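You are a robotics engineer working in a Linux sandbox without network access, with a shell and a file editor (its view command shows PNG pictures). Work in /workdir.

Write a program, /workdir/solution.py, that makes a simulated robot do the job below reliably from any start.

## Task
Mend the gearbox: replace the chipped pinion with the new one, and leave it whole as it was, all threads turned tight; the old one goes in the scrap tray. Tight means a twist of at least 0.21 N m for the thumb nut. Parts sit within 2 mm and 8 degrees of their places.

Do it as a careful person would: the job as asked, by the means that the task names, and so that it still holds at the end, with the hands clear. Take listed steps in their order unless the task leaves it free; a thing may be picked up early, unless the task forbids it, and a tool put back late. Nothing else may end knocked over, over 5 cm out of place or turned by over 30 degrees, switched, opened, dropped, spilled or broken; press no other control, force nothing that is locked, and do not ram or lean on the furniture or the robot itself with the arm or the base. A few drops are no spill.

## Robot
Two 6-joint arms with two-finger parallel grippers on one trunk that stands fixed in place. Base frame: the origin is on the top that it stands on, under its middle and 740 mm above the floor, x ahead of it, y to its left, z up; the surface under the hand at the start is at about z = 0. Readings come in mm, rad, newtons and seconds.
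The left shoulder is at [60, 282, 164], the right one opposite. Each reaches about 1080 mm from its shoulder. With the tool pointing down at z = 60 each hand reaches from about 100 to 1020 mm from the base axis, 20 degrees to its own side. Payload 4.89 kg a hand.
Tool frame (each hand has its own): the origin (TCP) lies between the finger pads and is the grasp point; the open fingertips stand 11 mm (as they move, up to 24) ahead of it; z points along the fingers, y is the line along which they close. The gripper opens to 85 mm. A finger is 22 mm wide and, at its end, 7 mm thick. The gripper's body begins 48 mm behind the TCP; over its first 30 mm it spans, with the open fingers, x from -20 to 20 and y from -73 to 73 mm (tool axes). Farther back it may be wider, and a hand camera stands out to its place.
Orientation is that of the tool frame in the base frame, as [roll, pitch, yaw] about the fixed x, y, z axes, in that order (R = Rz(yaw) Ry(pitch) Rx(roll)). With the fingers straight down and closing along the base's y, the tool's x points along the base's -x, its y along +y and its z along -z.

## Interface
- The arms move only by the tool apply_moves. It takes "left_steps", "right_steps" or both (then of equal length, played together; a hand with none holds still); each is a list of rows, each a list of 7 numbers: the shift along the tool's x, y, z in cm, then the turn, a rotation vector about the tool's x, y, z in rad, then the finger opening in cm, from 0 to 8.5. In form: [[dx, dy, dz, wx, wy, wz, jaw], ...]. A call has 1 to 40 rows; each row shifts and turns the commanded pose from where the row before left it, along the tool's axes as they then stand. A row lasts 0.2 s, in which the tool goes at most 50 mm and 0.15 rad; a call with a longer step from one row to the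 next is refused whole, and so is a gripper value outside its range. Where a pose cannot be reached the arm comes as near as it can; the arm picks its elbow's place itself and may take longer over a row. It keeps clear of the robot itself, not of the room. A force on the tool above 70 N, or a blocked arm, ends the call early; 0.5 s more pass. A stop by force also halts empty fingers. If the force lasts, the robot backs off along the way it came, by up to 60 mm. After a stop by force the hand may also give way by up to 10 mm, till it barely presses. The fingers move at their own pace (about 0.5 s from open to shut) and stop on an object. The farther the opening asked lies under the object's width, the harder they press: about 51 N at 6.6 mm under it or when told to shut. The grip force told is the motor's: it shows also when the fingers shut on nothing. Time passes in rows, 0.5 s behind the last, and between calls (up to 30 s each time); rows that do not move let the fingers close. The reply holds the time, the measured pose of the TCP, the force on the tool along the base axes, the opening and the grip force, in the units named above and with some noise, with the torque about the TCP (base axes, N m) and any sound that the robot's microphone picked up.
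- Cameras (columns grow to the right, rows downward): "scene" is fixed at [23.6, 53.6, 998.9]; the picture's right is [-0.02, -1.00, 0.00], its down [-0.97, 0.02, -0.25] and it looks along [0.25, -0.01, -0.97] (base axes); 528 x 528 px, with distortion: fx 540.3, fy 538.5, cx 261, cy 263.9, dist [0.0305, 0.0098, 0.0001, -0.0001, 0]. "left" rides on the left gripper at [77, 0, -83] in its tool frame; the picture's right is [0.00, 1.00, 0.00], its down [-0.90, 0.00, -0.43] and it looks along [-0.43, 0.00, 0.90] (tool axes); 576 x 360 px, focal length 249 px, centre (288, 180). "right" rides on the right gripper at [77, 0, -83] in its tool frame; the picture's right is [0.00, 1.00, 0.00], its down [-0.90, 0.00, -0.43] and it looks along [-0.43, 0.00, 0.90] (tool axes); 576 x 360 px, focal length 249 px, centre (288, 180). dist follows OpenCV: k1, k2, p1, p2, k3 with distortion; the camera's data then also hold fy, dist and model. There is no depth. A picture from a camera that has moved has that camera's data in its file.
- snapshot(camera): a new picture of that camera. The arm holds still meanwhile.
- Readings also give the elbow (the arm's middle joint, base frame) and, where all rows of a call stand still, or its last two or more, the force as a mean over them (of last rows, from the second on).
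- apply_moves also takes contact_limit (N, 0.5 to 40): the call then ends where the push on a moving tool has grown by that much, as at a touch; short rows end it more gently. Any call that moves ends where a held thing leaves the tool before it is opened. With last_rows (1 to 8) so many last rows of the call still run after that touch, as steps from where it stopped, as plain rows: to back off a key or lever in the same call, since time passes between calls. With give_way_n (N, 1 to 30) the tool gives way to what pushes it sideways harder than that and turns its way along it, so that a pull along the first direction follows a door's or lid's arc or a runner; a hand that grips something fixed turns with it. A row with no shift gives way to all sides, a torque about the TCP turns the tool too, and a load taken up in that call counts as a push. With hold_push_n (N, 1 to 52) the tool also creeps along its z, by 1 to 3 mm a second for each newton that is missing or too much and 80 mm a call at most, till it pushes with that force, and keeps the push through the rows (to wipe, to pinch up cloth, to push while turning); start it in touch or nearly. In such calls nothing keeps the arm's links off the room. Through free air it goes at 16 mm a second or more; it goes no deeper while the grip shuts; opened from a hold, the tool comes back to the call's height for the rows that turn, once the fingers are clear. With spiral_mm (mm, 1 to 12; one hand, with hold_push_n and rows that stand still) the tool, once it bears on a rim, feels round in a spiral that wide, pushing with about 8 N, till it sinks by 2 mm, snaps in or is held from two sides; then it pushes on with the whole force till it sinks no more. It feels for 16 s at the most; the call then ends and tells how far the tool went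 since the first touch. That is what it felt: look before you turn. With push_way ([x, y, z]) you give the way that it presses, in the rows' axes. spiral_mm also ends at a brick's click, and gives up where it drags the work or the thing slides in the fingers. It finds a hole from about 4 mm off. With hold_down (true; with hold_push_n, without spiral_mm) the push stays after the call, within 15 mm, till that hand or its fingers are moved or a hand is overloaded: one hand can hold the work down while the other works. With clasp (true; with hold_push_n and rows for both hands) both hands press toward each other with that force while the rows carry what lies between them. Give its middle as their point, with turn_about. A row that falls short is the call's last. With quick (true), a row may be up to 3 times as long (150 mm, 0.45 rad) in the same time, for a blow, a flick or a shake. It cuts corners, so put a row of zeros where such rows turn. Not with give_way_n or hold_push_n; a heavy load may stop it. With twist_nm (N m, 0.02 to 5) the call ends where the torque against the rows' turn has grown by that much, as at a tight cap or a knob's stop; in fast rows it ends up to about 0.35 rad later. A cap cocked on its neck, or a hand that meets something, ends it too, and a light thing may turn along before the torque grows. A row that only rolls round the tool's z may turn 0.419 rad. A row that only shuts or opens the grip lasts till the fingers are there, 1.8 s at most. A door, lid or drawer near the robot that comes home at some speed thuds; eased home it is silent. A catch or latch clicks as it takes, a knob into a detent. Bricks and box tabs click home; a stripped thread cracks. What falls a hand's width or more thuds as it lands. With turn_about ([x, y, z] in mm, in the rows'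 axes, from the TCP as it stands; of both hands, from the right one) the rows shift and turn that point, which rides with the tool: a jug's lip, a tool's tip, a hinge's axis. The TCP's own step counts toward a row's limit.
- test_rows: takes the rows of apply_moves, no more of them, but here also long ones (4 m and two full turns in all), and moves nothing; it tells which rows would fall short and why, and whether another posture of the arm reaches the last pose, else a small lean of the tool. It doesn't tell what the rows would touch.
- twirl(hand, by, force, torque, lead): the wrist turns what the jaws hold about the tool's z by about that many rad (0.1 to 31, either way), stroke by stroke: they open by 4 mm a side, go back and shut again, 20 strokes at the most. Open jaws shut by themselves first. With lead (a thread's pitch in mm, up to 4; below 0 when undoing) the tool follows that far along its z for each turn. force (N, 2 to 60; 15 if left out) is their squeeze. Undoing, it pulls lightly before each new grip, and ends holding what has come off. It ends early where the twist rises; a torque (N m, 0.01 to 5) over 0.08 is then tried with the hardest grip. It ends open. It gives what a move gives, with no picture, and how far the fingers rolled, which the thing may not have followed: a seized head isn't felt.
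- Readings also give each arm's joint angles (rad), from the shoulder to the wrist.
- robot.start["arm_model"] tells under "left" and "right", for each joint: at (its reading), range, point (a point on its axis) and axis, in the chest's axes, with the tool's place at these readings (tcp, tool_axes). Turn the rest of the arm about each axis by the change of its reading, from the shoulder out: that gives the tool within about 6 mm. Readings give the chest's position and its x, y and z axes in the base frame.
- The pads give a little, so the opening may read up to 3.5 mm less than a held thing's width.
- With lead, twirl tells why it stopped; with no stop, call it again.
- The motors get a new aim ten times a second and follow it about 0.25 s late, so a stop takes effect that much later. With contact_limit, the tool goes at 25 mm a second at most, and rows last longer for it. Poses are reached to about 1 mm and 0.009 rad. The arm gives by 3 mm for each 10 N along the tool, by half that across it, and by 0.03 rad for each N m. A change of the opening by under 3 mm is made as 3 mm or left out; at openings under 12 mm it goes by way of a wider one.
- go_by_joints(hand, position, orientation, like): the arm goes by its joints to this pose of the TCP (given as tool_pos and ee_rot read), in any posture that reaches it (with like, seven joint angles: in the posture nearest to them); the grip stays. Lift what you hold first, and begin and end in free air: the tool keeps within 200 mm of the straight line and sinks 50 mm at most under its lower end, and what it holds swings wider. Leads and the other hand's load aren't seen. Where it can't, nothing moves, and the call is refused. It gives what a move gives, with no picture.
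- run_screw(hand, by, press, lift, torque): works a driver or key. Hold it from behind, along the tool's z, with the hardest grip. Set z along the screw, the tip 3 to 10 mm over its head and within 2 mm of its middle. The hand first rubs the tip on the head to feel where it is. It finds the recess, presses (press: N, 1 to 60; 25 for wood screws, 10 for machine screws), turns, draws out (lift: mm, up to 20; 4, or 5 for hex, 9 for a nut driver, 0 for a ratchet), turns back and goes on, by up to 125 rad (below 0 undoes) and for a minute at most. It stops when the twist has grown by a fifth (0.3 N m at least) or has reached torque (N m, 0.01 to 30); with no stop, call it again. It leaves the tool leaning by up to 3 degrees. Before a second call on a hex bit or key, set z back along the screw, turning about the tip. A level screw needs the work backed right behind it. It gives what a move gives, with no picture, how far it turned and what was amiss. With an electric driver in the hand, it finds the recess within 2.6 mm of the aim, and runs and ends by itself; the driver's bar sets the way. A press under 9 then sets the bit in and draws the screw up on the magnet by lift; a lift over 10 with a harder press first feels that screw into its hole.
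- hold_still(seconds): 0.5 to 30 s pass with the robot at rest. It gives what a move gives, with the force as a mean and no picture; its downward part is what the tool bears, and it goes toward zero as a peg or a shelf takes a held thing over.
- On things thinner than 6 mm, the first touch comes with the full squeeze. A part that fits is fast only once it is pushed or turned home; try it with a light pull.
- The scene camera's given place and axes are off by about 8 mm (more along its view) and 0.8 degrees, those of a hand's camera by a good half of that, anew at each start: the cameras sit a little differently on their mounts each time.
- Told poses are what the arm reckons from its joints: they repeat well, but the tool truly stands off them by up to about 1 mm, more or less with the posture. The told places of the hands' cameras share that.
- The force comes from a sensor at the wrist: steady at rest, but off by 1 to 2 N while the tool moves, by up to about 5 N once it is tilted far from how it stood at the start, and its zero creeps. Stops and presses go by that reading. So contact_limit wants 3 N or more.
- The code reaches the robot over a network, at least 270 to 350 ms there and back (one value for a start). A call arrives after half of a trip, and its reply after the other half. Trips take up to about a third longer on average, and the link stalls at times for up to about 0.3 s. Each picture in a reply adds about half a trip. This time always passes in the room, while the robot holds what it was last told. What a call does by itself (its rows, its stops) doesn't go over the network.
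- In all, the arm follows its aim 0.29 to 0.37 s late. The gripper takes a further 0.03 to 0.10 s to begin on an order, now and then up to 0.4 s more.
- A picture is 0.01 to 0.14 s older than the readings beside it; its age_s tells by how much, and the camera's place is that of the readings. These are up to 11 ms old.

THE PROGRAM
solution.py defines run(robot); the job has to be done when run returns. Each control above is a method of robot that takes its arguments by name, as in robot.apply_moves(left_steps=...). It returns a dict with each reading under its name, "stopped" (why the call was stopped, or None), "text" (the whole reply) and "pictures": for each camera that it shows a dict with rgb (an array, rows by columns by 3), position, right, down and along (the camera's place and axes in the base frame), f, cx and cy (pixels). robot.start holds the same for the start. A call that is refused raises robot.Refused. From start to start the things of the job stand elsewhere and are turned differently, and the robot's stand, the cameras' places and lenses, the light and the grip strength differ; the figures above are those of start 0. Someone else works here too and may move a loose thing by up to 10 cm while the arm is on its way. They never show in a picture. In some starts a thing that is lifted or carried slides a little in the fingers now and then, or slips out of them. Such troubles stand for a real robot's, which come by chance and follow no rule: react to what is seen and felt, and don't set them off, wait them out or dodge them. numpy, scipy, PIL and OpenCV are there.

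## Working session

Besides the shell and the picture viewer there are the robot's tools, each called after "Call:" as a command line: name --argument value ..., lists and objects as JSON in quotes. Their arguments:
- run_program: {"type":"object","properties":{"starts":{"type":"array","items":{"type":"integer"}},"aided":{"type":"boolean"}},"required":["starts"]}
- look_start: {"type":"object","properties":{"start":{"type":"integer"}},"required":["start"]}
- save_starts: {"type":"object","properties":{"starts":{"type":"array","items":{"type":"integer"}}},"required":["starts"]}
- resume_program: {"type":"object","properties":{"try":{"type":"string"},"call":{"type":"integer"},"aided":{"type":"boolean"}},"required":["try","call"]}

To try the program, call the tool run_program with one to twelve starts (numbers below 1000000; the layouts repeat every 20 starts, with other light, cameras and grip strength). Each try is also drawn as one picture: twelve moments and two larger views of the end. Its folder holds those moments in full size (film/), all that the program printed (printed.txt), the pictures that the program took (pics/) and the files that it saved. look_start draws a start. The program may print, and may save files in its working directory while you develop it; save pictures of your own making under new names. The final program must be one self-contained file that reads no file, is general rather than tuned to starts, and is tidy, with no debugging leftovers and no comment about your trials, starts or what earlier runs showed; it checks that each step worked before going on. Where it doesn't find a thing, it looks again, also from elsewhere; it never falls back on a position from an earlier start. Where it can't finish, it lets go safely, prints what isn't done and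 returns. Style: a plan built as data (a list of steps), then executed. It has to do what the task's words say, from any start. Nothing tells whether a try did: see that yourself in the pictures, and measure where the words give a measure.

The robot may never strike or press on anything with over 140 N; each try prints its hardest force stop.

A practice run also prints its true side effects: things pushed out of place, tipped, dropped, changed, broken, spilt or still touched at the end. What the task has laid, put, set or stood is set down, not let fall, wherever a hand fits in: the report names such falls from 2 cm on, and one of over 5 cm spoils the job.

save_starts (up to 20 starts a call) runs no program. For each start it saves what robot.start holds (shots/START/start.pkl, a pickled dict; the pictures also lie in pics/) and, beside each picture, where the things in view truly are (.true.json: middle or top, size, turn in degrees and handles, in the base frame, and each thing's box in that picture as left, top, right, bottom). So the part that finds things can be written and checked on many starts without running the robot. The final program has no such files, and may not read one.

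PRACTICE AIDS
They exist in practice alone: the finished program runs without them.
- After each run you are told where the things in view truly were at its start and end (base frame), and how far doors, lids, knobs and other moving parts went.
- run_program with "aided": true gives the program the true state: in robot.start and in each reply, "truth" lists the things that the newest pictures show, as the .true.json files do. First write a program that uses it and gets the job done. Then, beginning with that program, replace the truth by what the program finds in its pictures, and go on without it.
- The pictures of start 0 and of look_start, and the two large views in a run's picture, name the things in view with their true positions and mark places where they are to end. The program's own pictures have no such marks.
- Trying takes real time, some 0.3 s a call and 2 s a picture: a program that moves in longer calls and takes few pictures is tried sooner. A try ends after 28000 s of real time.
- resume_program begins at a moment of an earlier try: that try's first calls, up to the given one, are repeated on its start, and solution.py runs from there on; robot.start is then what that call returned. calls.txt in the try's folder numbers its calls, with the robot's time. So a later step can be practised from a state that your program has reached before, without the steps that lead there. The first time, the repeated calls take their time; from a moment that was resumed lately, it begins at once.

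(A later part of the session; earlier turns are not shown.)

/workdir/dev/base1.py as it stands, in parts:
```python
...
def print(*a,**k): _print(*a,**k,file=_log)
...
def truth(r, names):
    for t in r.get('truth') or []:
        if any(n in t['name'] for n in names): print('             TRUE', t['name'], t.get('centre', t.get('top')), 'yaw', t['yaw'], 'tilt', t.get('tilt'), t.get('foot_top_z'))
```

View /tmp/m1.png

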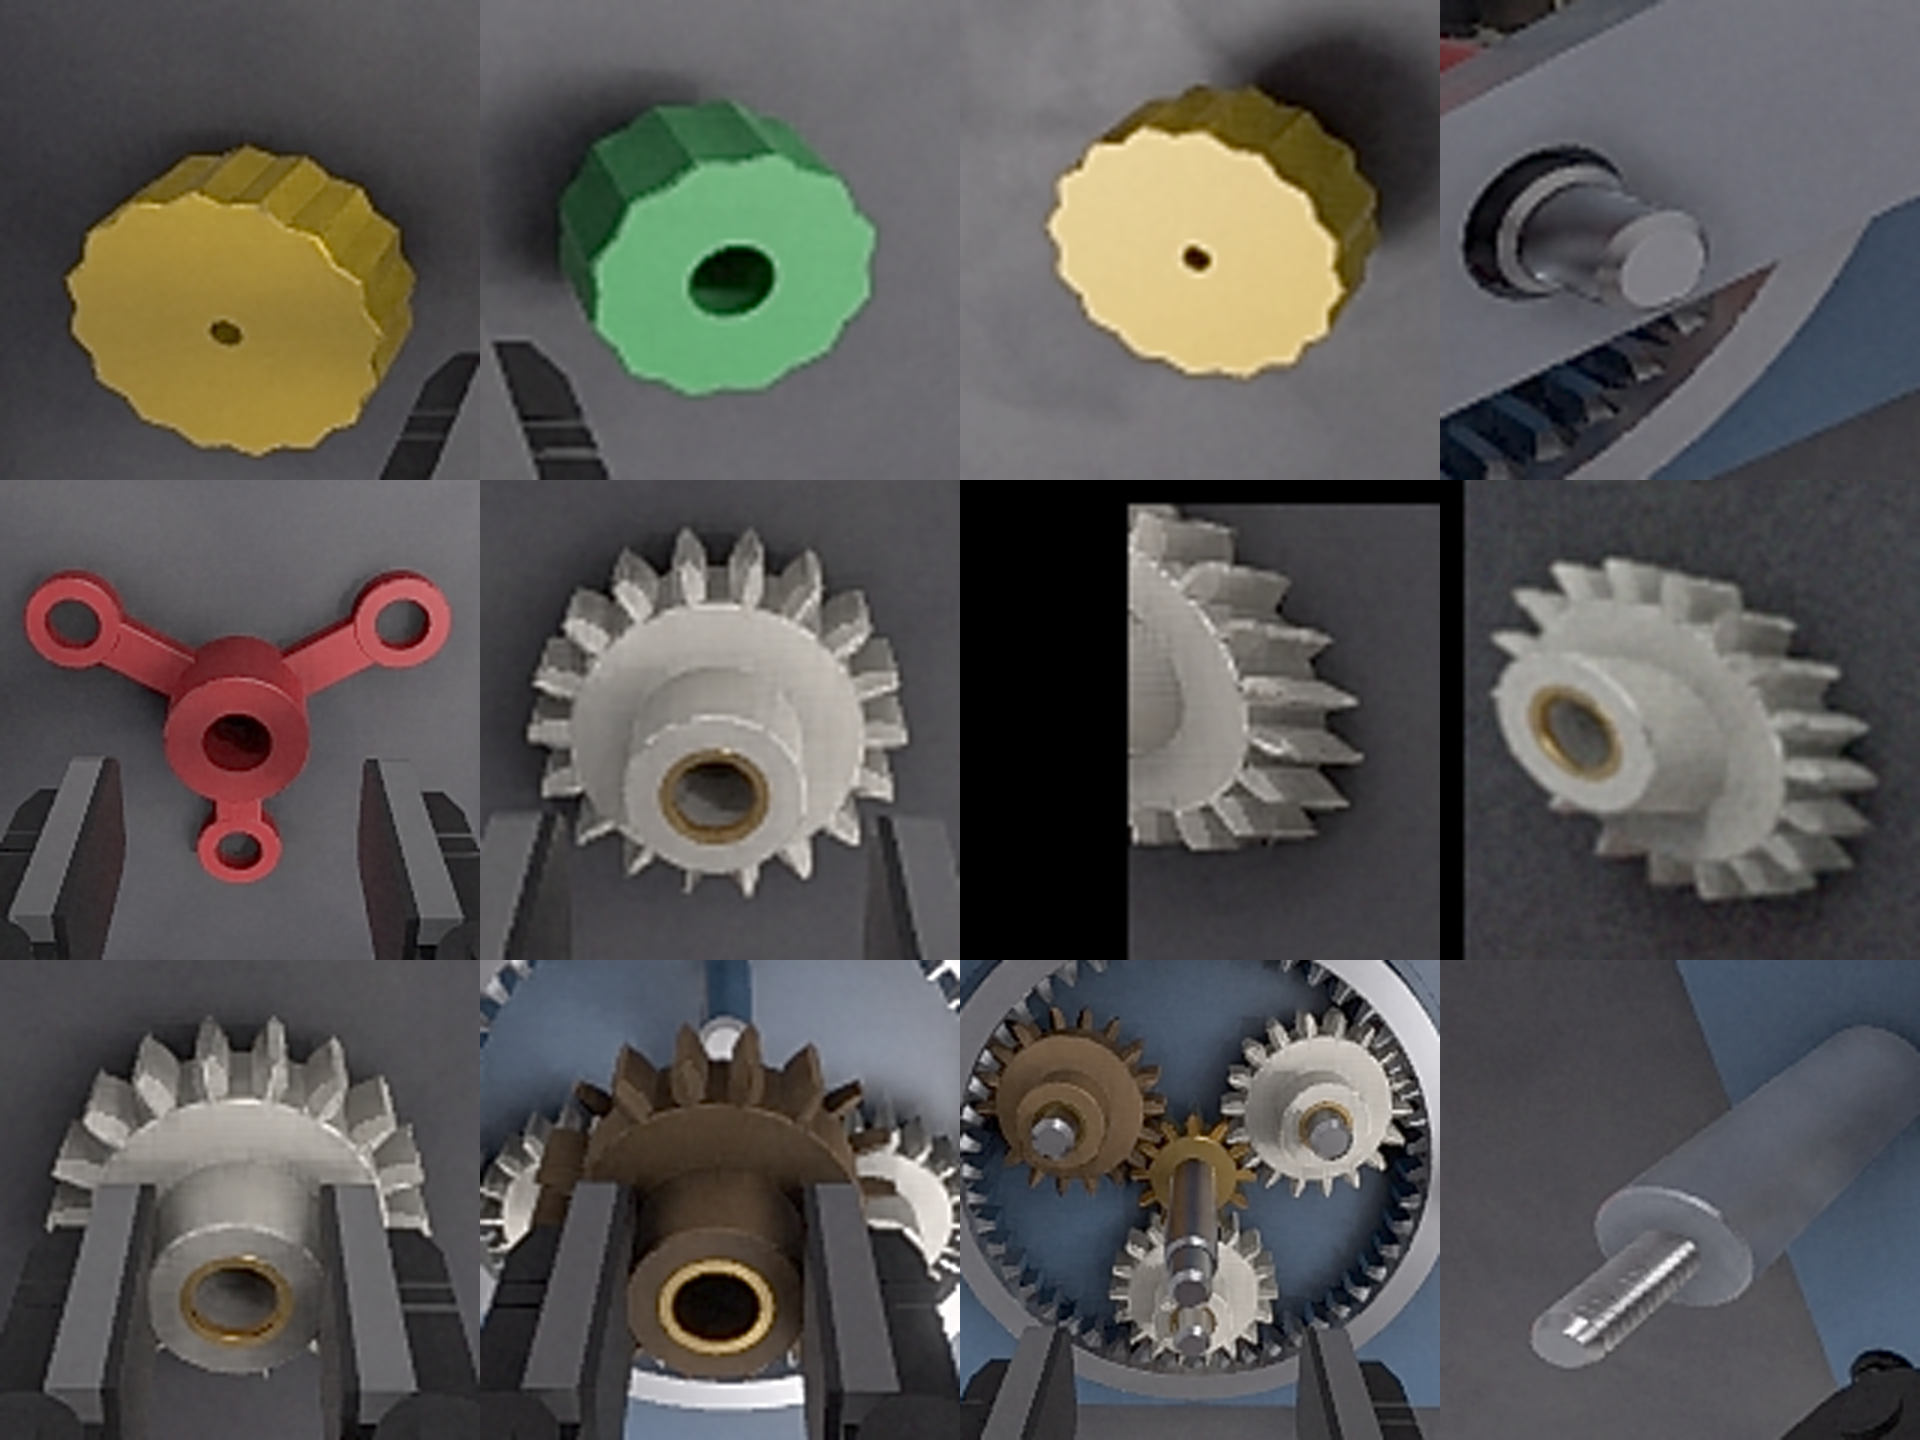

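```bash
mkdir -p /workdir/dev/src; cd /workdir/dev; cat > src/10_geometry.py <<'E'
import functools
from dataclasses import dataclass, field

import cv2
import numpy as np
from scipy.spatial.transform import Rotation

# ---------------------------------------------------------------------------------------------------------------------
# Poses are 4 x 4 matrices; lengths are in mm, angles in degrees unless a name says otherwise.

DOWN = np.diag([-1.0, 1.0, -1.0, 1.0])


def pose(x=0.0, y=0.0, z=0.0, roll=0.0, pitch=0.0, yaw=0.0):
    matrix = np.eye(4)
    matrix[:3, :3] = Rotation.from_rotvec([roll, pitch, yaw], degrees=True).as_matrix()
    matrix[:3, 3] = x, y, z
    return matrix


def standing(x, y, z, yaw=0.0):
    return pose(x, y, z, yaw=yaw)


def inverse(matrix):
    return np.linalg.inv(matrix)


def apply(matrix, points):
    return np.asarray(points, float) @ matrix[:3, :3].T + matrix[:3, 3]


def yaw_of(matrix):
    return np.degrees(np.arctan2(matrix[1, 0] - matrix[0, 1], matrix[0, 0] + matrix[1, 1]))


def tilt_of(matrix):
    return np.degrees(np.arccos(np.clip(matrix[2, 2], -1, 1)))


def wrap(angle, period=360.0):
    return (angle + period / 2) % period - period / 2


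def heading(angle):
    return np.stack([np.cos(np.radians(angle)), np.sin(np.radians(angle))], -1)


def unit(vectors):
    return vectors / (np.linalg.norm(vectors, axis=-1, keepdims=True) + 1e-9)

E
cat > t_cal.py <<'E'
exec(open('/workdir/dev/src/10_geometry.py').read())
import pickle,sys
def load(f):
    d=pickle.load(open(f,'rb')); p=d['pic']; T=np.eye(4)
    T[:3,:3]=Rotation.from_matrix(np.array([p['right'],p['down'],p['along']]).T).as_matrix(); T[:3,3]=p['position']
    return d,p['rgb'].astype(np.float32),T
def proj(T,P,f=248.9):
    q=apply(inverse(T),P); return q[:,:2]/q[:,2:]*f+[287.5,179.5]
def circ(r,z,c=(0,0),n=48):
    h=heading(np.arange(n)*360/n); return np.c_[h*r+c,np.full(n,z)],np.c_[h,np.zeros(n)]
def rect(a,b,z,n=30):
    t=np.linspace(-0.95,0.95,n); P=[];N=[]
    for s in(-1,1):
        P+=[np.c_[t*a,np.full(n,s*b)],np.c_[np.full(n,s*a),t*b]]; N+=[np.tile([0,s],(n,1)),np.tile([s,0],(n,1))]
    P=np.vstack(P);N=np.vstack(N); return np.c_[P,np.full(len(P),z)],np.c_[N,np.zeros(len(N))]
def search(img,uv,n,reach):
    s=np.arange(-reach-1,reach+1.01,0.5); pts=(uv[:,None]+s[None,:,None]*n[:,None]).astype(np.float32)
    pr=cv2.remap(img,pts[...,0],pts[...,1],cv2.INTER_LINEAR,borderMode=cv2.BORDER_REPLICATE)
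    g=pr[:,:-2]-pr[:,2:]; k=np.argmax(g[:,1:-1],1)+1; i=np.arange(len(g))
    a,b,c=g[i,k-1],g[i,k],g[i,k+1]; d=np.clip(0.5*(a-c)/np.minimum(a-2*b+c,-1e-6),-1,1)
    return s[k+1]+0.5*d,b*((b>=a)&(b>=c))
from scipy.optimize import least_squares
for st in (0,3,4,6):
    V=[load(f'/workdir/runs/008_start{st}/cal{i}.pkl') for i in range(9)]
    F=[]
    for d,im,T in V:
        im=cv2.GaussianBlur(im,(0,0),0.7); R,G,B=cv2.split(im)
        F.append(dict(blue=B-R,dark=-(R+G+B)/3,yellow=(R+G)/2-B,green=G-(R+B)/2))
    def model(q):
        G=pose(q[6],q[7],0,yaw=q[8]); out=[]
        for (P,N),f in [(rect(q[9],q[10],16),'blue'),(circ(q[11],108,n=16),'dark'),(circ(q[12],97,(0,95),24),'dark'),(circ(q[12],97,(0,-95),24),'dark'),(circ(q[14],108),'yellow'),(circ(q[15],97,(0,95)),'green'),(circ(q[15],97,(0,-95)),'green')]:
            out.append((apply(G,P),N@G[:3,:3].T,f))
        return out
    q=np.array([0,0,0,0,0,0,300,120,0,80,112,2,4.5,248.9,20.3,14.4])
    for reach in (14,10,6,4,3,2,2):
        M=[]
        for vi,(d,im,T) in enumerate(V):
            C=T@pose(*q[:6])
            for mi,(P,N,f) in enumerate(model(q)):
                if f=='dark' and reach>4: continue
                uv=proj(C,P,q[13]); t=proj(C,P+np.cross([0,0,1],N)*0.1,q[13])-uv; n=unit(np.c_[t[:,1],-t[:,0]]); n*=np.sign(((proj(C,P+N*.1,q[13])-uv)*n).sum(1))[:,None]
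                o,s=search(F[vi][f],uv,n,reach)
                ok=(s>3)&(uv>3).all(1)&(uv<[572,356]).all(1)
                if f!='dark': ok&=((C[:3,3]-P)*N).sum(1)<0
                M.append((vi,mi,ok,(uv+o[:,None]*n)[ok],n[ok]))
        def res(x):
            m=model(x); D=pose(*x[:6])
            r=[((proj(V[vi][2]@D,m[mi][0][ok],x[13])-tg)*n).sum(1) for vi,mi,ok,tg,n in M]
            return np.concatenate(r+[(x[11:]-[2,4.5,248.9,20.3,14.4])*[.1,.1,float(sys.argv[1]),.1,.1]])
        q=least_squares(res,q,loss='cauchy',f_scale=max(.4,reach/5),x_scale='jac',max_nfev=12).x
    r=res(q); print(st,np.round(q,2),'med',np.median(abs(r)).round(3),len(r))
    pickle.dump(q,open(f'/tmp/cal{st}.pkl','wb'))
E
python3 t_cal.py 10; python3 t_cal.py 0.01
```

```text
0 [ 1.0700e+00  3.0000e-02  3.1800e+00  8.0000e-02 -1.4000e-01  5.3000e-01
  3.0022e+02  1.2001e+02 -8.0000e-02  8.8190e+01  1.2526e+02  1.8700e+00
  4.2800e+00  2.4888e+02  2.0080e+01  1.4360e+01] med 0.172 2187
3 [ 1.9200e+00  5.5000e-01  2.6100e+00  1.8000e-01 -3.5000e-01 -3.5000e-01
  3.0082e+02  1.2052e+02  1.0000e-01  8.8170e+01  1.2528e+02  1.9000e+00
  4.3600e+00  2.4828e+02  2.0040e+01  1.4320e+01] med 0.182 2188
4 [-4.3200e+00  1.2800e+00 -9.3100e+00  2.9000e-01 -2.5000e-01 -6.4000e-01
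  3.0016e+02  1.1998e+02  3.1000e-01  8.8120e+01  1.2514e+02  1.8800e+00
  4.3500e+00  2.4891e+02  2.0060e+01  1.4320e+01] med 0.179 2199
6 [ 1.0000e-02  1.6000e+00 -6.0800e+00  6.1000e-01 -1.4000e-01  3.2000e-01
  2.9933e+02  1.1972e+02 -1.6000e-01  8.8200e+01  1.2530e+02  1.7400e+00
  4.1800e+00  2.4890e+02  2.0150e+01  1.4410e+01] med 0.227 2205
0 [ 1.0600e+00  6.0000e-02  3.5100e+00  9.0000e-02 -1.3000e-01  5.2000e-01
  3.0022e+02  1.2001e+02 -7.0000e-02  8.8250e+01  1.2534e+02  1.8700e+00
  4.2900e+00  2.4834e+02  2.0070e+01  1.4360e+01] med 0.172 2189
3 [ 1.9100e+00  5.7000e-01  2.6700e+00  1.9000e-01 -3.5000e-01 -3.6000e-01
  3.0082e+02  1.2052e+02  1.1000e-01  8.8180e+01  1.2529e+02  1.9100e+00
  4.3600e+00  2.4820e+02  2.0040e+01  1.4330e+01] med 0.178 2188
4 [-4.3000e+00  1.2600e+00 -9.6000e+00  2.8000e-01 -2.6000e-01 -6.4000e-01
  3.0016e+02  1.1998e+02  3.1000e-01  8.8080e+01  1.2509e+02  1.8800e+00
  4.3500e+00  2.4932e+02  2.0060e+01  1.4320e+01] med 0.18 2198
6 [ 3.0000e-02  1.6200e+00 -5.9300e+00  6.1000e-01 -1.4000e-01  3.3000e-01
  2.9932e+02  1.1972e+02 -1.6000e-01  8.8220e+01  1.2533e+02  1.7400e+00
  4.1800e+00  2.4868e+02  2.0150e+01  1.4410e+01] med 0.233 2203
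```

```bash
cd /workdir/dev; cat > src/10_geometry.py <<'E'
import itertools
from dataclasses import dataclass, field

import cv2
import numpy as np
from scipy.spatial.transform import Rotation


# ---------------------------------------------------------------------------------------------------------------------
# Geometry. Poses are 4 x 4 matrices; lengths are in mm and angles in degrees unless a name says otherwise.

DOWN = np.diag([-1.0, 1.0, -1.0, 1.0])


def pose(x=0.0, y=0.0, z=0.0, about_x=0.0, about_y=0.0, yaw=0.0):
    matrix = np.eye(4)
    matrix[:3, :3] = cv2.Rodrigues(np.radians([about_x, about_y, yaw]))[0]
    matrix[:3, 3] = x, y, z
    return matrix


def inverse(matrix):
    return np.linalg.inv(matrix)


def apply(matrix, points):
    return np.asarray(points, float) @ matrix[:3, :3].T + matrix[:3, 3]


def yaw_of(matrix):
    return np.degrees(np.arctan2(matrix[1, 0] - matrix[0, 1], matrix[0, 0] + matrix[1, 1]))


def tilt_of(matrix):
    return np.degrees(np.arccos(np.clip(matrix[2, 2], -1, 1)))


def wrap(angle, period=360.0):
    return (angle + period / 2) % period - period / 2


def heading(angle):
    return np.stack([np.cos(np.radians(angle)), np.sin(np.radians(angle))], -1)


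def unit(vectors):
    return vectors / (np.linalg.norm(vectors, axis=-1, keepdims=True) + 1e-9)


def at_height(outline, z):
    return np.c_[outline, np.full(len(outline), float(z))]


def circle(radius, centre=(0, 0), corners=32):
    return heading(np.arange(corners) * 360 / corners) * radius + centre


def rectangle(half_x, half_y, centre=(0, 0)):
    return np.array([[1, -1], [1, 1], [-1, 1], [-1, -1]]) * [half_x, half_y] + np.asarray(centre, float)


def prism(outline, bottom, top):
    return np.vstack([at_height(outline, bottom), at_height(outline, top)])


def repeated(solid, count):
    return [apply(pose(yaw=360 * k / count), solid) for k in range(count)]


def fluted(crest, valley, flutes, bottom, top):
    half = 180 / flutes
    wedge = np.array([[0, 0], heading(-half) * valley, [crest, 0], heading(half) * valley])
    return repeated(prism(wedge, bottom, top), flutes)


def along_outline(corners, lengths, spacing):
    """Evenly spread points on a closed outline, and for each the number of its side."""
    counts = np.maximum(1, np.round(lengths / spacing)).astype(int)
    side = np.repeat(np.arange(len(corners)), counts)
    share = (np.arange(len(side)) - (np.cumsum(counts) - counts)[side] + 0.5) / counts[side]
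    return corners[side] + share[:, None] * (np.roll(corners, -1, 0) - corners)[side], side


def fingertip(opening):
    """How far the fingertips stand ahead of the TCP."""
    return np.sqrt(57 ** 2 - (opening / 2 - 6.3) ** 2) - 33


def hand_boxes(opening):
    """The fingers, their links, the body and the camera as (low corner, high corner) in the tool frame."""
    tip, inner = fingertip(opening), opening / 2
    finger = [((-11.5, inner, tip - 38), (11.5, inner + 8, tip)),
              ((-8, inner, tip - 38), (8, inner + 13, tip - 12)),
              ((-14, inner + 2, tip - 55), (14, inner + 24, tip - 36)),
              ((-20, inner + 4, -80), (20, inner + 32, tip - 50))]
    mirrored = [((lo[0], -hi[1], lo[2]), (hi[0], -lo[1], hi[2])) for lo, hi in finger]
    body = [((-20, -64, -80), (20, 64, -48)), ((-45, -64, -260), (45, 64, -80)), ((20, -25, -125), (102, 25, -70))]
    return np.array(finger + mirrored + body, float)

E
cat > src/20_shapes.py <<'E'

# ---------------------------------------------------------------------------------------------------------------------
# The things of the job, each in its own frame: the origin in the middle of its foot, z up.

@dataclass
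class Rim:
    """An edge on a face that looks up, inside which a colour channel reads higher than outside."""
    outline: np.ndarray
    z: float
    channel: str


@dataclass
class Shape:
    channel: str
    solids: list
    rims: list
    period: float
    height: float
    radius: float
    grip_width: float = 0.0
    grip_height: float = 0.0
    outlined: bool = True


def pinion_shape(channel, rims):
    tooth = np.vstack([prism([[19, -1.7], [22.3, -1.5], [24.9, -0.45], [24.9, 0.45], [22.3, 1.5], [19, 1.7]], 2, 12),
                       prism([[19, 0], [24, 0]], 0, 14)])
    solids = [prism(circle(19.3), 0, 14), prism(circle(11), 14, 28), *repeated(tooth, 18)]
    return Shape(channel, solids, rims, period=20, height=28, radius=25, grip_width=21.5, grip_height=40)


PIN_CIRCLE, POST_DISTANCE = 37.5, 95.0
POSTS = [(0, -POST_DISTANCE), (0, POST_DISTANCE)]

PLATE = Shape('blue', [prism(rectangle(88.2, 125.2), 0, 16)], [Rim(rectangle(88.2, 125.2), 16, 'blue')],
              period=360, height=16, radius=153, outlined=False)
KNOB = Shape('yellow', [prism(circle(11), 0, 10), *fluted(21, 19.4, 16, 10, 28)], [Rim(circle(1.9, corners=12), 28, 'dark')],
             period=22.5, height=28, radius=21, grip_width=41.5, grip_height=33)
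NUT = Shape('green', [prism(circle(9), 0, 5), *fluted(15, 13.8, 12, 5, 21)], [Rim(circle(4.3, corners=20), 21, 'dark')],
            period=30, height=21, radius=15, grip_width=29.5, grip_height=27.5)
BRIDGE = Shape('light', [prism(rectangle(15, 110), 0, 10)],
               [Rim(rectangle(15, 110), 10, 'light'), Rim(circle(7, corners=24), 10, 'dark'),
                *(Rim(circle(5, post, 20), 10, 'dark') for post in POSTS)],
               period=180, height=10, radius=111, grip_width=30, grip_height=23.5, outlined=False)
SPIDER = Shape('red', [prism(circle(14), 0, 20), *repeated(prism(circle(9, (PIN_CIRCLE, 0), 20), 0, 5), 3),
                       *repeated(prism(rectangle(12, 4.5, (20, 0)), 0, 5), 3)], [Rim(circle(6.5, corners=20), 20, 'dark')],
               period=120, height=20, radius=47, grip_width=28, grip_height=31)
PINION = pinion_shape('cream', [Rim(circle(6.5, corners=24), 28, 'dark')])
CHIPPED = pinion_shape('brown', [Rim(circle(5, corners=24), 28, 'dark')])
TRAY = Shape('red', [np.vstack([at_height(rectangle(55, 45), 0), at_height(rectangle(62, 52), 30)])], [],
             period=180, height=30, radius=80)

E
cat > src/30_vision.py <<'E'

# ---------------------------------------------------------------------------------------------------------------------
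# Vision: shapes are fitted to the edges in the hand camera's pictures.

CHANNELS = {'yellow': (0.3, 0.7, -1.0), 'green': (-0.8, 1.0, -0.2), 'red': (1.0, -1.5, 0.5), 'blue': (-1.0, 0.0, 1.0),
            'brown': (1.0, 0.0, -1.0), 'cream': (1.0, 0.5, -0.8), 'light': (0.3, 0.4, 0.3), 'dark': (-0.3, -0.4, -0.3)}
ON_BENCH = (30, 30, 0, 0, 0, 30)
LEVEL = (30, 30, 10, 0, 0, 30)
ANY_WAY = (10, 10, 10, 15, 15, 30)


@dataclass
class Lens:
    """What is learnt about the hand camera: its error on the mount and its colour cast."""
    mount: np.ndarray = field(default_factory=lambda: np.eye(4))
    balance: np.ndarray = field(default_factory=lambda: np.ones(3))


class View:
    def __init__(self, picture, tool, opening, lens):
        self.tool, self.opening, self.lens = tool, opening, lens
        self.told = pose(*picture['position'])
        axes = np.transpose([picture['right'], picture['down'], picture['along']])
        self.told[:3, :3] = Rotation.from_matrix(axes).as_matrix()
        self.focal = np.array([picture['f'], picture.get('fy', picture['f'])])
        self.centre = np.array([picture['cx'], picture['cy']]) - 0.5
        rgb = np.asarray(picture['rgb'], np.float32)
        if picture.get('dist') is not None:
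            matrix = np.vstack([np.c_[np.diag(self.focal), self.centre], [0, 0, 1]])
            rgb = cv2.undistort(rgb, matrix, np.array(picture['dist'], float))
        self.rgb = cv2.GaussianBlur(rgb, (0, 0), 0.7)
        self.channels = {}

    @property
    def camera(self):
        return self.told @ self.lens.mount

    def channel(self, name):
        if name not in self.channels:
            self.channels[name] = self.rgb @ (self.lens.balance * CHANNELS[name]).astype(np.float32)
        return self.channels[name]

    def pixels(self, points, camera=None):
        local = apply(inverse(self.camera if camera is None else camera), points)
        return local[..., :2] / np.maximum(local[..., 2:], 1) * self.focal + self.centre

    def sees(self, points):
        """Which points lie in the picture and not behind the fingers."""
        uv = self.pixels(points)
        seen = ((uv > 3) & (uv < np.array(self.rgb.shape[1::-1]) - 4)).all(-1)
        eye = apply(inverse(self.tool), self.camera[:3, 3])
        rays = apply(inverse(self.tool), points) - eye + 1e-9
        for low, high in hand_boxes(self.opening)[:-1]:
            first, second = (low - 0.7 - eye) / rays, (high + 0.7 - eye) / rays
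            enter, leave = np.minimum(first, second).max(-1), np.maximum(first, second).min(-1)
            seen &= (enter > leave) | (enter > 1.03) | (leave < 0)
        return seen


def sample(image, uv):
    uv = uv.astype(np.float32)
    return cv2.remap(image, uv[..., 0], uv[..., 1], cv2.INTER_LINEAR, borderMode=cv2.BORDER_REPLICATE)


def edge_points(corners, uv):
    """Points on a convex outline that the picture shows at uv, with its outward normals there."""
    sides = np.roll(uv, -1, 0) - uv
    normals = unit(sides[:, ::-1] * [1, -1])
    normals *= np.sign(((uv - uv.mean(0)) * normals).sum())
    points, side = along_outline(corners, np.linalg.norm(sides, axis=1), 3.0)
    return points, normals[side], (normals, (uv * normals).sum(1))


def expected_edges(shape, placed, view):
    """The shape's edges that this view should show: (points in the shape's frame, normals in the picture, channel)."""
    edges, hulls = [], []
    if shape.outlined:
        for solid in shape.solids:
            uv = view.pixels(apply(placed, solid))
            order = cv2.convexHull(uv.astype(np.float32), returnPoints=False).ravel()
            hulls.append(edge_points(solid[order], uv[order]))
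        points, normals = (np.vstack([hull[k] for hull in hulls]) for k in (0, 1))
        uv, free = view.pixels(apply(placed, points)), np.ones(len(points), bool)
        for (_, _, (faces, offsets)), gap in itertools.product(hulls, (0.3, 2.0)):
            free &= ((uv + gap * normals) @ faces.T > offsets).any(1)
        edges.append((points[free], normals[free], shape.channel))
    eye = apply(inverse(placed), view.camera[:3, 3])
    for rim in shape.rims:
        if unit(eye - [0, 0, rim.z])[2] > 0.3:
            corners = at_height(rim.outline, rim.z)
            edges.append((*edge_points(corners, view.pixels(apply(placed, corners)))[:2], rim.channel))
    shown = [view.sees(apply(placed, points)) for points, _, _ in edges]
    return [(points[seen], normals[seen], channel) for (points, normals, channel), seen in zip(edges, shown) if seen.any()]


def match_edges(shape, placed, view, reach):
    """For each expected edge point: the point, the normal, the nearest true edge in the picture, and whether it is one."""
    matches = [(np.zeros((0, 3)), np.zeros((0, 2)), np.zeros((0, 2)), np.zeros(0, bool))]
    steps = np.arange(-reach - 1, reach + 1.1, 0.5)
    for points, normals, channel in expected_edges(shape, placed, view):
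        uv = view.pixels(apply(placed, points))
        profile = sample(view.channel(channel), uv[:, None] + steps[:, None] * normals[:, None])
        fall = profile[:, :-2] - profile[:, 2:]
        before, middle, after = fall[:, :-2], fall[:, 1:-1], fall[:, 2:]
        peaks = np.where((middle >= before) & (middle >= after), np.maximum(middle, 0), 0)
        best = np.arange(len(uv)), np.argmax(np.sqrt(peaks) * np.exp(-0.5 * (steps[2:-2] / reach) ** 2), 1)
        bend = np.minimum(before[best] - 2 * middle[best] + after[best], -1e-6)
        shift = steps[2:-2][best[1]] + 0.25 * np.clip((before[best] - after[best]) / bend, -1, 1)
        sharp = peaks[best] > max(2.5, 0.2 * np.median(peaks[best]))
        matches.append((points, normals, uv + shift[:, None] * normals, sharp))
    return [np.concatenate(column) for column in zip(*matches)]


def solve(misses, values, spreads, scale):
    """Robust Gauss-Newton steps on the values that have a spread; the spread draws each toward zero."""
    values, spreads = np.array(values, float), np.array(spreads, float)
    free = np.flatnonzero(spreads)
    for _ in range(3):
        miss = misses(values)
        slopes = np.transpose([(misses(values + 0.01 * np.eye(len(values))[k]) - miss) / 0.01 for k in free])
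        weighted = slopes.T / (1 + (miss / scale) ** 2)
        pull = 1 / spreads[free] ** 2
        values[free] -= np.linalg.solve(weighted @ slopes + np.diag(pull), weighted @ miss + pull * values[free])
    return values


@dataclass
class Fit:
    placed: np.ndarray
    score: float


def agreement(shape, placed, views):
    """The share of the expected edge points that the pictures bear out."""
    hits = total = 0
    for view in views:
        points, _, found, sharp = match_edges(shape, placed, view, 2)
        hits += np.sum(sharp & (np.linalg.norm(view.pixels(apply(placed, points)) - found, axis=1) < 0.9))
        total += len(points)
    return hits / max(total, 25)


def fit(shape, guess, views, spreads=ON_BENCH, reaches=(8, 5, 3, 2, 2)):
    middle = apply(guess, [0, 0, shape.height / 2])
    values = np.zeros(6)

    def moved(change):
        return pose(*middle) @ pose(*change) @ pose(*-middle) @ guess

    def misses(change):
        placed = moved(change)
        return np.concatenate([((view.pixels(apply(placed, points[sharp])) - found[sharp]) * normals[sharp]).sum(1)
                               for view, (points, normals, found, sharp) in zip(views, matches)])

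    for reach in reaches:
        matches = [match_edges(shape, moved(values), view, reach) for view in views]
        values = solve(misses, values, spreads, scale=reach / 4)
    return Fit(moved(values), agreement(shape, moved(values), views))


def calibrate(views, frame, members):
    """Finds the camera's error on its mount and the gearbox's frame together, from views at several yaws."""
    lens, values = views[0].lens, np.zeros(9)

    def placed(change):
        return frame @ pose(change[6], change[7], yaw=change[8])

    def misses(change):
        mount, box = pose(*change[:6]), placed(change)
        return np.concatenate([((view.pixels(apply(box @ seat, points[sharp]), view.told @ mount) - found[sharp])
                                * normals[sharp]).sum(1) for view, seat, (points, normals, found, sharp) in matches])

    for reach in (20, 14, 9, 5, 3, 2, 2):
        matches = [(view, seat, match_edges(shape, placed(values) @ seat, view, reach))
                   for view in views for shape, seat in members]
        values = solve(misses, values, (6, 6, 9, 1, 1, 1, 20, 20, 10), scale=reach / 4)
        lens.mount = pose(*values[:6])
    return placed(values)

E
cat > tl.py <<'E'
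import pickle,glob,time,sys,json
for f in sorted(glob.glob('/workdir/dev/src/[123]*.py')): exec(open(f).read())
np.set_printoptions(suppress=True,precision=2,linewidth=200)
def lens_of(st):
    L=Lens(); L.mount=pose(*pickle.load(open(f'/tmp/cal{st}.pkl','rb'))[:6]); return L
def load(f,lens):
    d=pickle.load(open('/workdir/runs/'+f+'.pkl','rb')); T=pose(*d['p']); T[:3,:3]=d['R']
    v=View(d['pic'],T,d['w'],lens); v.truth=d['truth']; v.raw=d['pic']['rgb']; return v
def draw(v,items,size=480,label='',r=None,c=None):
    E=[]
    for shape,T in items:
        P,N,F,S=match_edges(shape,T,v,2); E.append((v.pixels(apply(T,P)),F,S))
    uv=np.vstack([e[0] for e in E])
    if len(uv)==0: uv=np.array([[0,0],[575,359]])
    if c is None: c=(uv.min(0)+uv.max(0))/2
    if r is None: r=(uv.max(0)-uv.min(0)).max()/2+8
    s=size/(2*r); M=np.array([[s,0,size/2-s*c[0]],[0,s,size/2-s*c[1]]])
    im=cv2.warpAffine(np.clip(255*(v.raw[...,::-1]/255.)**.75,0,255).astype(np.uint8),M,(size,size),flags=cv2.INTER_CUBIC)
    for u,F,S in E:
        for a,b,ok in zip(u,F,S):
            good=ok and np.linalg.norm(a-b)<.9
            cv2.circle(im,tuple(np.round((M@[*a,1])*8).astype(int)),12,(255,255,0) if good else (255,0,255),-1,cv2.LINE_AA,3)
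    cv2.putText(im,label,(3,14),0,.45,(255,255,255),1); return im
def sheet(L,cols=4,f='/tmp/m1.png'):
    L=L+[np.zeros_like(L[0])]*(-len(L)%cols); cv2.imwrite(f,np.vstack([np.hstack(L[i:i+cols]) for i in range(0,len(L),cols)]))
def desc(T): return '%.1f %.1f %.1f y%.1f t%.1f'%(*T[:3,3],yaw_of(T),tilt_of(T))
def tru(v,name): return [(t.get('centre',t.get('top')),t['yaw'],t.get('tilt')) for t in v.truth if t['name']==name]
E
cat > t1.py <<'E'
exec(open('/workdir/dev/tl.py').read())
L=lens_of(3); out=[]
def one(f,shape,name,k=0,dy=0,z=0,sp=ON_BENCH):
    v=load(f,L); t=tru(v,name); print(f,t); c,y,_=t[k]
    t0=time.time(); F=max((fit(shape,pose(c[0],c[1],z,yaw=y+dy+o*shape.period),[v],sp) for o in ((0,.25,.5,.75) if shape.period<40 else (0,))),key=lambda F:F.score); print('   ',desc(F.placed),F.score,time.time()-t0)
    out.append(draw(v,[(shape,F.placed)],label=f+' %.2f'%F.score))
one('010_start3/nutA2_look',KNOB,'drive knob')
one('011_start3/nutA2_in',KNOB,'drive knob')
one('010_start3/nutA2_look',NUT,'thumb nut')
one('010_start3/nutA2_look',NUT,'thumb nut',1)
one('010_start3/spider2_look',SPIDER,'pin spider',dy=90)
one('009_start3/new_look',PINION,'pinion')
one('009_start3/newtop0',PINION,'pinion')
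one('009_start3/newtop1',PINION,'pinion')
one('010_start3/bridge2_look',BRIDGE,'bearing bridge',dy=90)
one('009_start3/bare0',CHIPPED,'chipped pinion',z=16)
one('008_start3/cal6',TRAY,'scrap tray')
one('009_start3/spider_look',SPIDER,'pin spider',dy=90,z=44)
sheet(out)
E
python3 t1.py
```

```text
010_start3/nutA2_look [([330.0, 311.0, 14.0], -91.0, 0)]
    331.2 311.7 0.0 y-89.4 t0.0 0.7115384615384616 0.09296011924743652
011_start3/nutA2_in [([330.0, 311.0, 14.0], -91.0, 0)]
    330.8 311.3 0.0 y-90.1 t0.0 0.6951219512195121 0.08553934097290039
010_start3/nutA2_look [([391.0, 386.0, 11.0], 0.0, 0), ([331.0, 439.0, 11.0], 23.0, 0)]
    391.5 386.8 0.0 y3.2 t0.0 0.7466666666666667 0.0731508731842041
010_start3/nutA2_look [([391.0, 386.0, 11.0], 0.0, 0), ([331.0, 439.0, 11.0], 23.0, 0)]
    331.1 439.4 0.0 y23.7 t0.0 0.7848101265822784 0.07437920570373535
010_start3/spider2_look [([340.0, 520.0, 10.0], -90.0, 0)]
    339.5 518.9 0.0 y3.2 t0.0 0.11538461538461539 0.01664876937866211
009_start3/new_look [([206.0, -92.0, 14.0], 23.0, 0), ([338.0, 120.0, 30.0], 10.0, 0), ([281.0, 152.0, 30.0], 130.0, 0)]
    207.3 -91.3 0.0 y42.9 t0.0 0.927536231884058 0.09950947761535645
009_start3/newtop0 [([206.0, -92.0, 14.0], 23.0, 0), ([338.0, 120.0, 30.0], 10.0, 0), ([281.0, 152.0, 30.0], 130.0, 0)]
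    207.2 -91.5 0.0 y43.1 t0.0 0.9850746268656716 0.09093475341796875
009_start3/newtop1 [([206.0, -92.0, 14.0], 23.0, 0), ([338.0, 120.0, 30.0], 10.0, 0), ([281.0, 152.0, 30.0], 130.0, 0)]
    207.3 -91.5 0.0 y43.1 t0.0 0.9210526315789473 0.09903264045715332
010_start3/bridge2_look [([149.0, 41.0, 5.0], -90.0, 0)]
    149.8 41.4 0.0 y0.5 t0.0 0.9207920792079208 0.019055604934692383
009_start3/bare0 [([281.0, 87.0, 30.0], -110.0, 0)]
    282.4 88.3 16.0 y-89.9 t0.0 0.6857142857142857 0.09537291526794434
008_start3/cal6 [([336.0, -195.0, 4.0], -39.0, None), ([336.0, -195.0, 15.0], -39.0, 0)]
    336.3 -190.4 0.0 y-38.9 t0.0 0.8 0.00941777229309082
009_start3/spider_look [([309.0, 120.0, 54.0], -90.0, 0)]
    301.6 120.4 44.0 y-0.3 t0.0 0.5272727272727272 0.016203641891479492
```

View /tmp/m1.png

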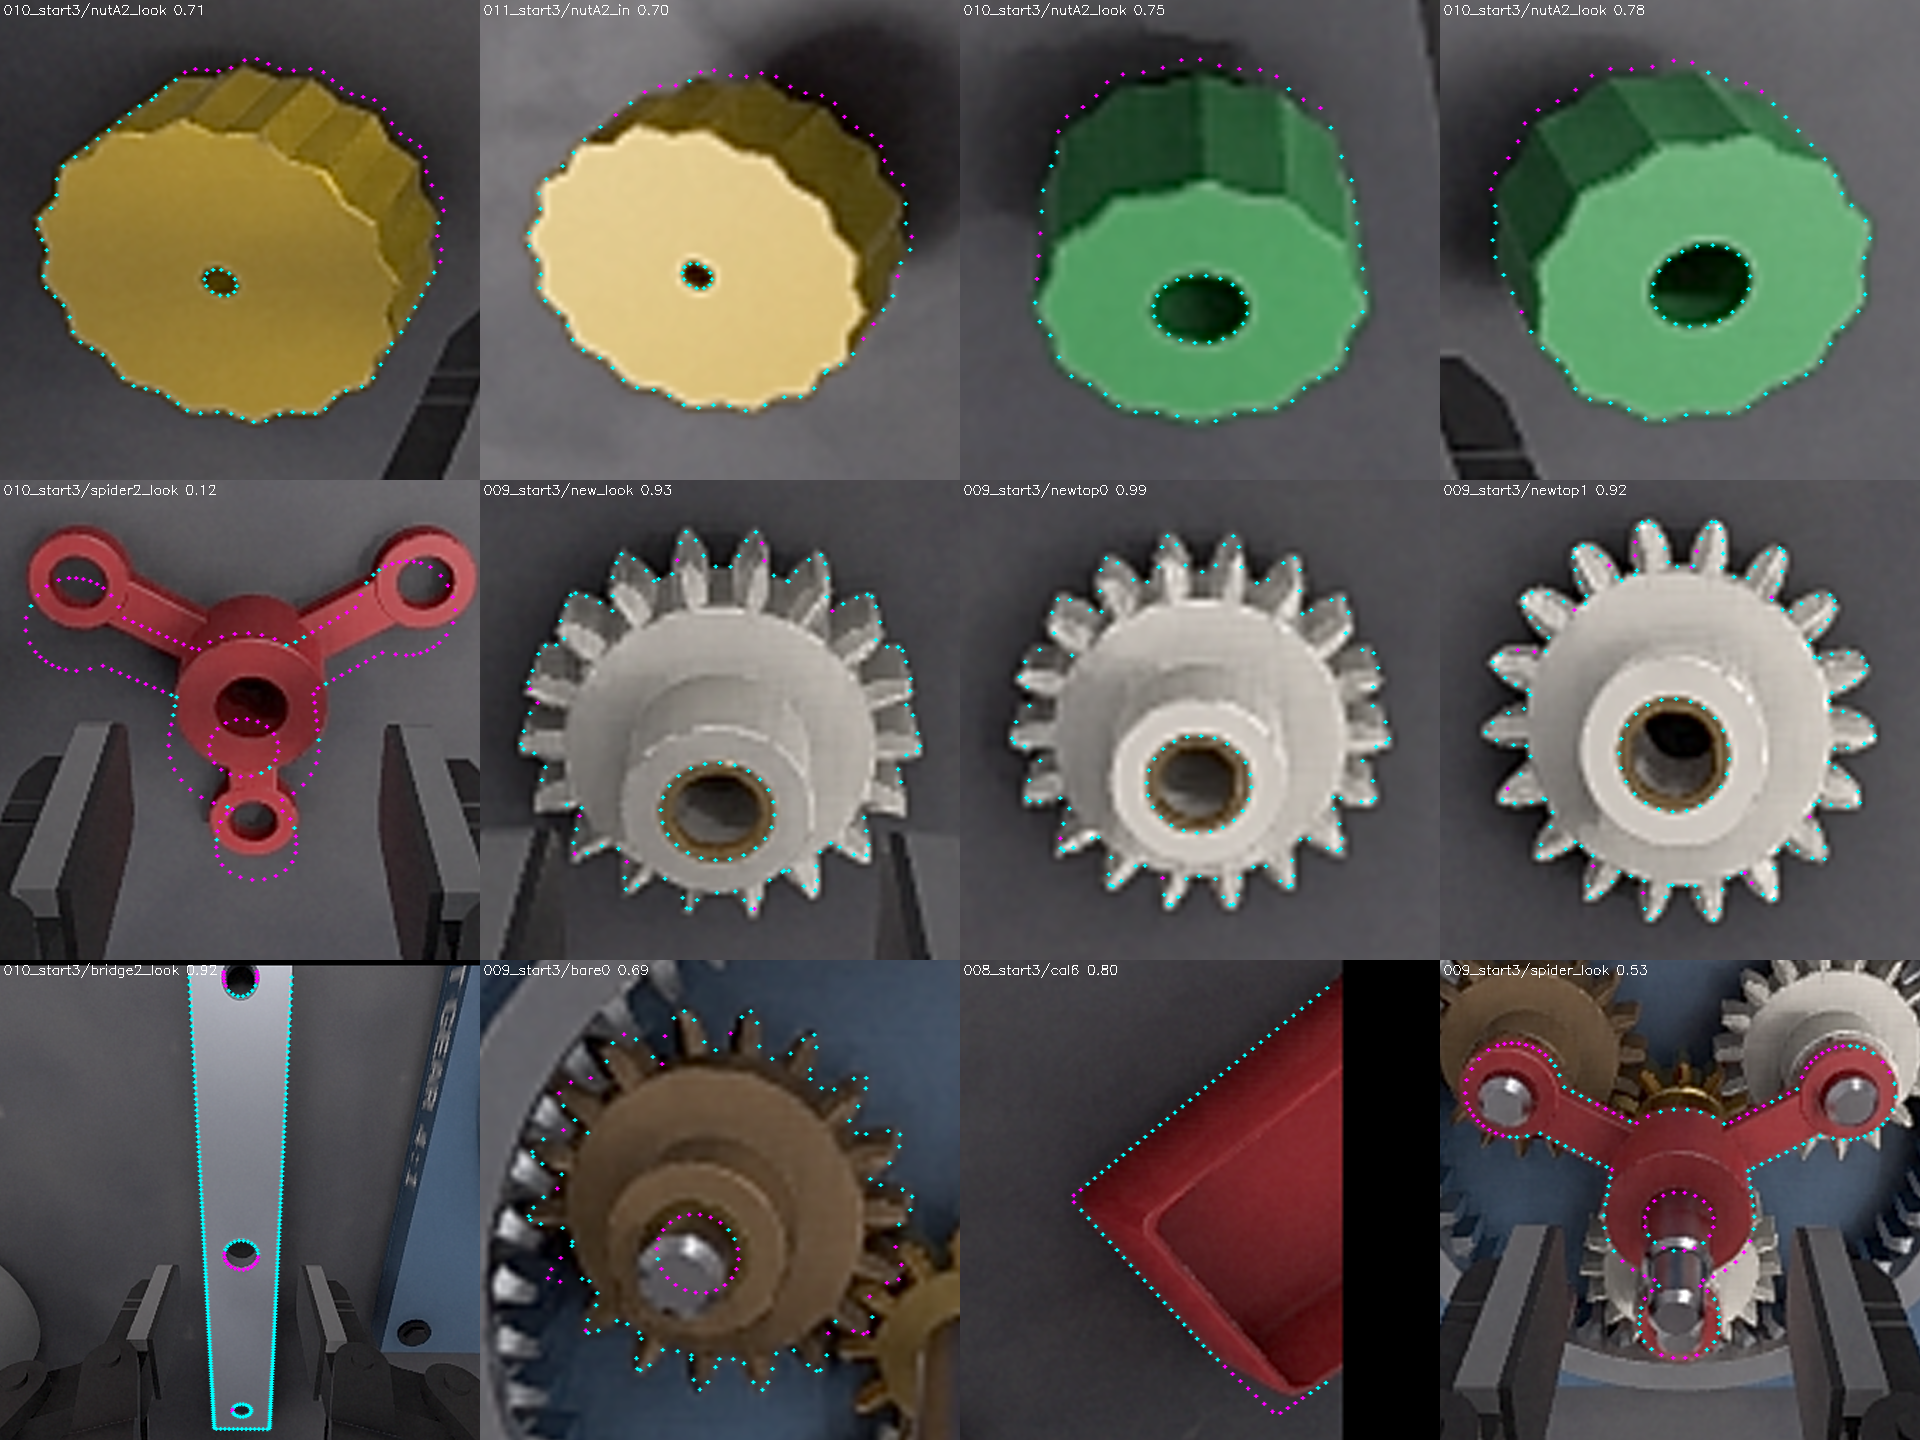

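```bash
cd /workdir/dev; cat > t2.py <<'E'
exec(open('/workdir/dev/tl.py').read())
from scipy.optimize import minimize
LL={s:lens_of(s) for s in (0,3,4,6)}
def items(shape,name,files,dy=0,off=(0,0)):
    out=[]
    for f in files:
        v=load(f,LL[int(f.split('/')[0].split('start')[1])])
        for t in v.truth:
            if t['name']==name and 'centre' in t:
                c=t['centre']; z=t['foot_top_z'][0]
                if z not in (0,16,44,66,76,80): continue
                g=pose(c[0],c[1],z,yaw=t['yaw']+dy)@pose(*off)
                F=fit(shape,g,[v]); n=len(match_edges(shape,F.placed,v,2)[0])
                if F.score>0.5 and n>40: out.append([v,F.placed])
    return out
def soft(shape,I):
    s=[]
    for it in I:
        v,T=it; F=fit(shape,T,[v],reaches=(2,))
        P,N,Fo,S=match_edges(shape,F.placed,v,2); d=np.linalg.norm(v.pixels(apply(F.placed,P))-Fo,axis=1)
        s.append(np.mean(S/(1+(d/.5)**2)))
    return np.mean(s)
def tune(make,q,I):
    q=np.array(q,float); best=soft(make(q),I); print('start',len(I),best)
    for step in (1,.5,.25,.12):
        for rep in range(2):
            for k in range(len(q)):
                for sg in (1,-1):
                    while True:
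                        r=q.copy(); r[k]+=sg*step; s=soft(make(r),I)
                        if s>best+1e-4: best,q=s,r
                        else: break
        for it in I: it[1]=fit(make(q),it[1],[it[0]],reaches=(2,2)).placed
        best=soft(make(q),I)
    print(q,best,flush=True); return q
from dataclasses import replace
w=sys.argv[1]
common=[f'008_start{s}/{n}' for s in (0,3,4,6) for n in ('cal1','cal3','knob_pre','nutA_pre','nutB_set','nutA_set')]
if w=='a':
    tune(lambda q:replace(KNOB,solids=[prism(circle(8),0,q[2]),*fluted(q[0],q[1],16,q[2],28)],rims=[Rim(circle(q[3],corners=12),28,'dark')]),[21,19.4,12,1.9],items(KNOB,'drive knob',common+['010_start3/nutA2_look']))
    tune(lambda q:replace(NUT,solids=[prism(circle(7),0,q[2]),*fluted(q[0],q[1],12,q[2],21)],rims=[Rim(circle(q[3],corners=20),21,'dark')]),[15,13.8,7,4.3],items(NUT,'thumb nut',common+['010_start3/nutA2_look'])[::2])
else:
    tune(lambda q:replace(SPIDER,solids=[prism(circle(q[0]),0,20),*repeated(prism(circle(q[1],(37.5,0),20),q[6],q[2]),3),*repeated(prism(rectangle(12,q[3],(20,0)),q[7],q[4]),3)],rims=[Rim(circle(q[5],corners=20),20,'dark')]),[14,9,5,4.5,5,6.5,0,0],items(SPIDER,'pin spider',['010_start3/spider2_look','010_start3/spider2_pre','009_start3/spider_set','009_start3/spider_look','009_start3/spider_pre']+[f'008_start{s}/open{k}' for s in (0,4,6) for k in range(4)],90,(-9.3,0)))
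    tune(lambda q:replace(BRIDGE,rims=[Rim(rectangle(q[0],q[1]),10,'light'),Rim(circle(q[2],corners=24),10,'dark'),*(Rim(circle(q[3],p,20),10,'dark') for p in POSTS)]),[15,110,7,5],items(BRIDGE,'bearing bridge',['010_start3/bridge2_look','010_start3/bridge2_pre','009_start3/newtop0','009_start3/newtop1','009_start3/new_look','009_start3/gap0']+[f'008_start{s}/bridge_set' for s in (0,3,4,6)],90))
    def pin(q):
        tooth=np.vstack([prism([[19,-q[0]],[22.3,-q[1]],[q[2],-q[3]],[q[2],q[3]],[22.3,q[1]],[19,q[0]]],q[4],q[5]),prism([[19,0],[q[6],0]],0,14)])
        return replace(PINION,solids=[prism(circle(q[7]),0,14),prism(circle(q[8]),14,28),*repeated(tooth,18)],rims=[Rim(circle(q[9],corners=24),28,'dark')])
    I=items(PINION,'pinion',['009_start3/new_look','009_start3/newtop0','009_start3/newtop1','009_start3/new_pre']+[f'008_start{s}/cal{k}' for s in (0,4,6) for k in (1,5)])
    tune(pin,[1.7,1.5,24.9,.45,2,12,24,19.3,11,6.5],[i for i in I if i[1][2,3]<5])
    tune(lambda q:replace(TRAY,solids=[np.vstack([at_height(rectangle(q[0],q[1]),0),at_height(rectangle(q[2],q[3]),30)])]),[55,45,60,50],items(replace(TRAY,solids=[prism(rectangle(60,50),0,30)]),'scrap tray',[f'008_start{s}/cal{k}' for s in (0,3,4,6) for k in (3,4,5,6,7)]))
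E
(OMP_NUM_THREADS=1 timeout 570 python3 t2.py a > /tmp/a.txt 2>&1 &  OMP_NUM_THREADS=1 timeout 570 python3 t2.py b >/tmp/b.txt 2>&1; wait); cat /tmp/a.txt /tmp/b.txt
```

```text
start 25 0.76216877085137
[20.88 19.52 12.75  2.02] 0.8406559692052938
start 21 0.7609113332994967
[14.88 14.05  7.51  4.42] 0.8054682389995791
start 17 0.5132164307927706
[13.87  9.12  6.64  4.74  6.02  6.63  0.13  0.62] 0.6811386277298844
start 9 0.7818016484515655
[ 15.12 110.13   7.5    5.5 ] 0.8440238879947417
start 10 0.6486628058933626
[ 2.08  2.   24.78 -0.8   2.5  12.62 24.75 19.3  11.    6.5 ] 0.7709142912661191
start 12 0.4116225770907426
[58.25 47.   57.63 50.25] 0.7251743323389931
```

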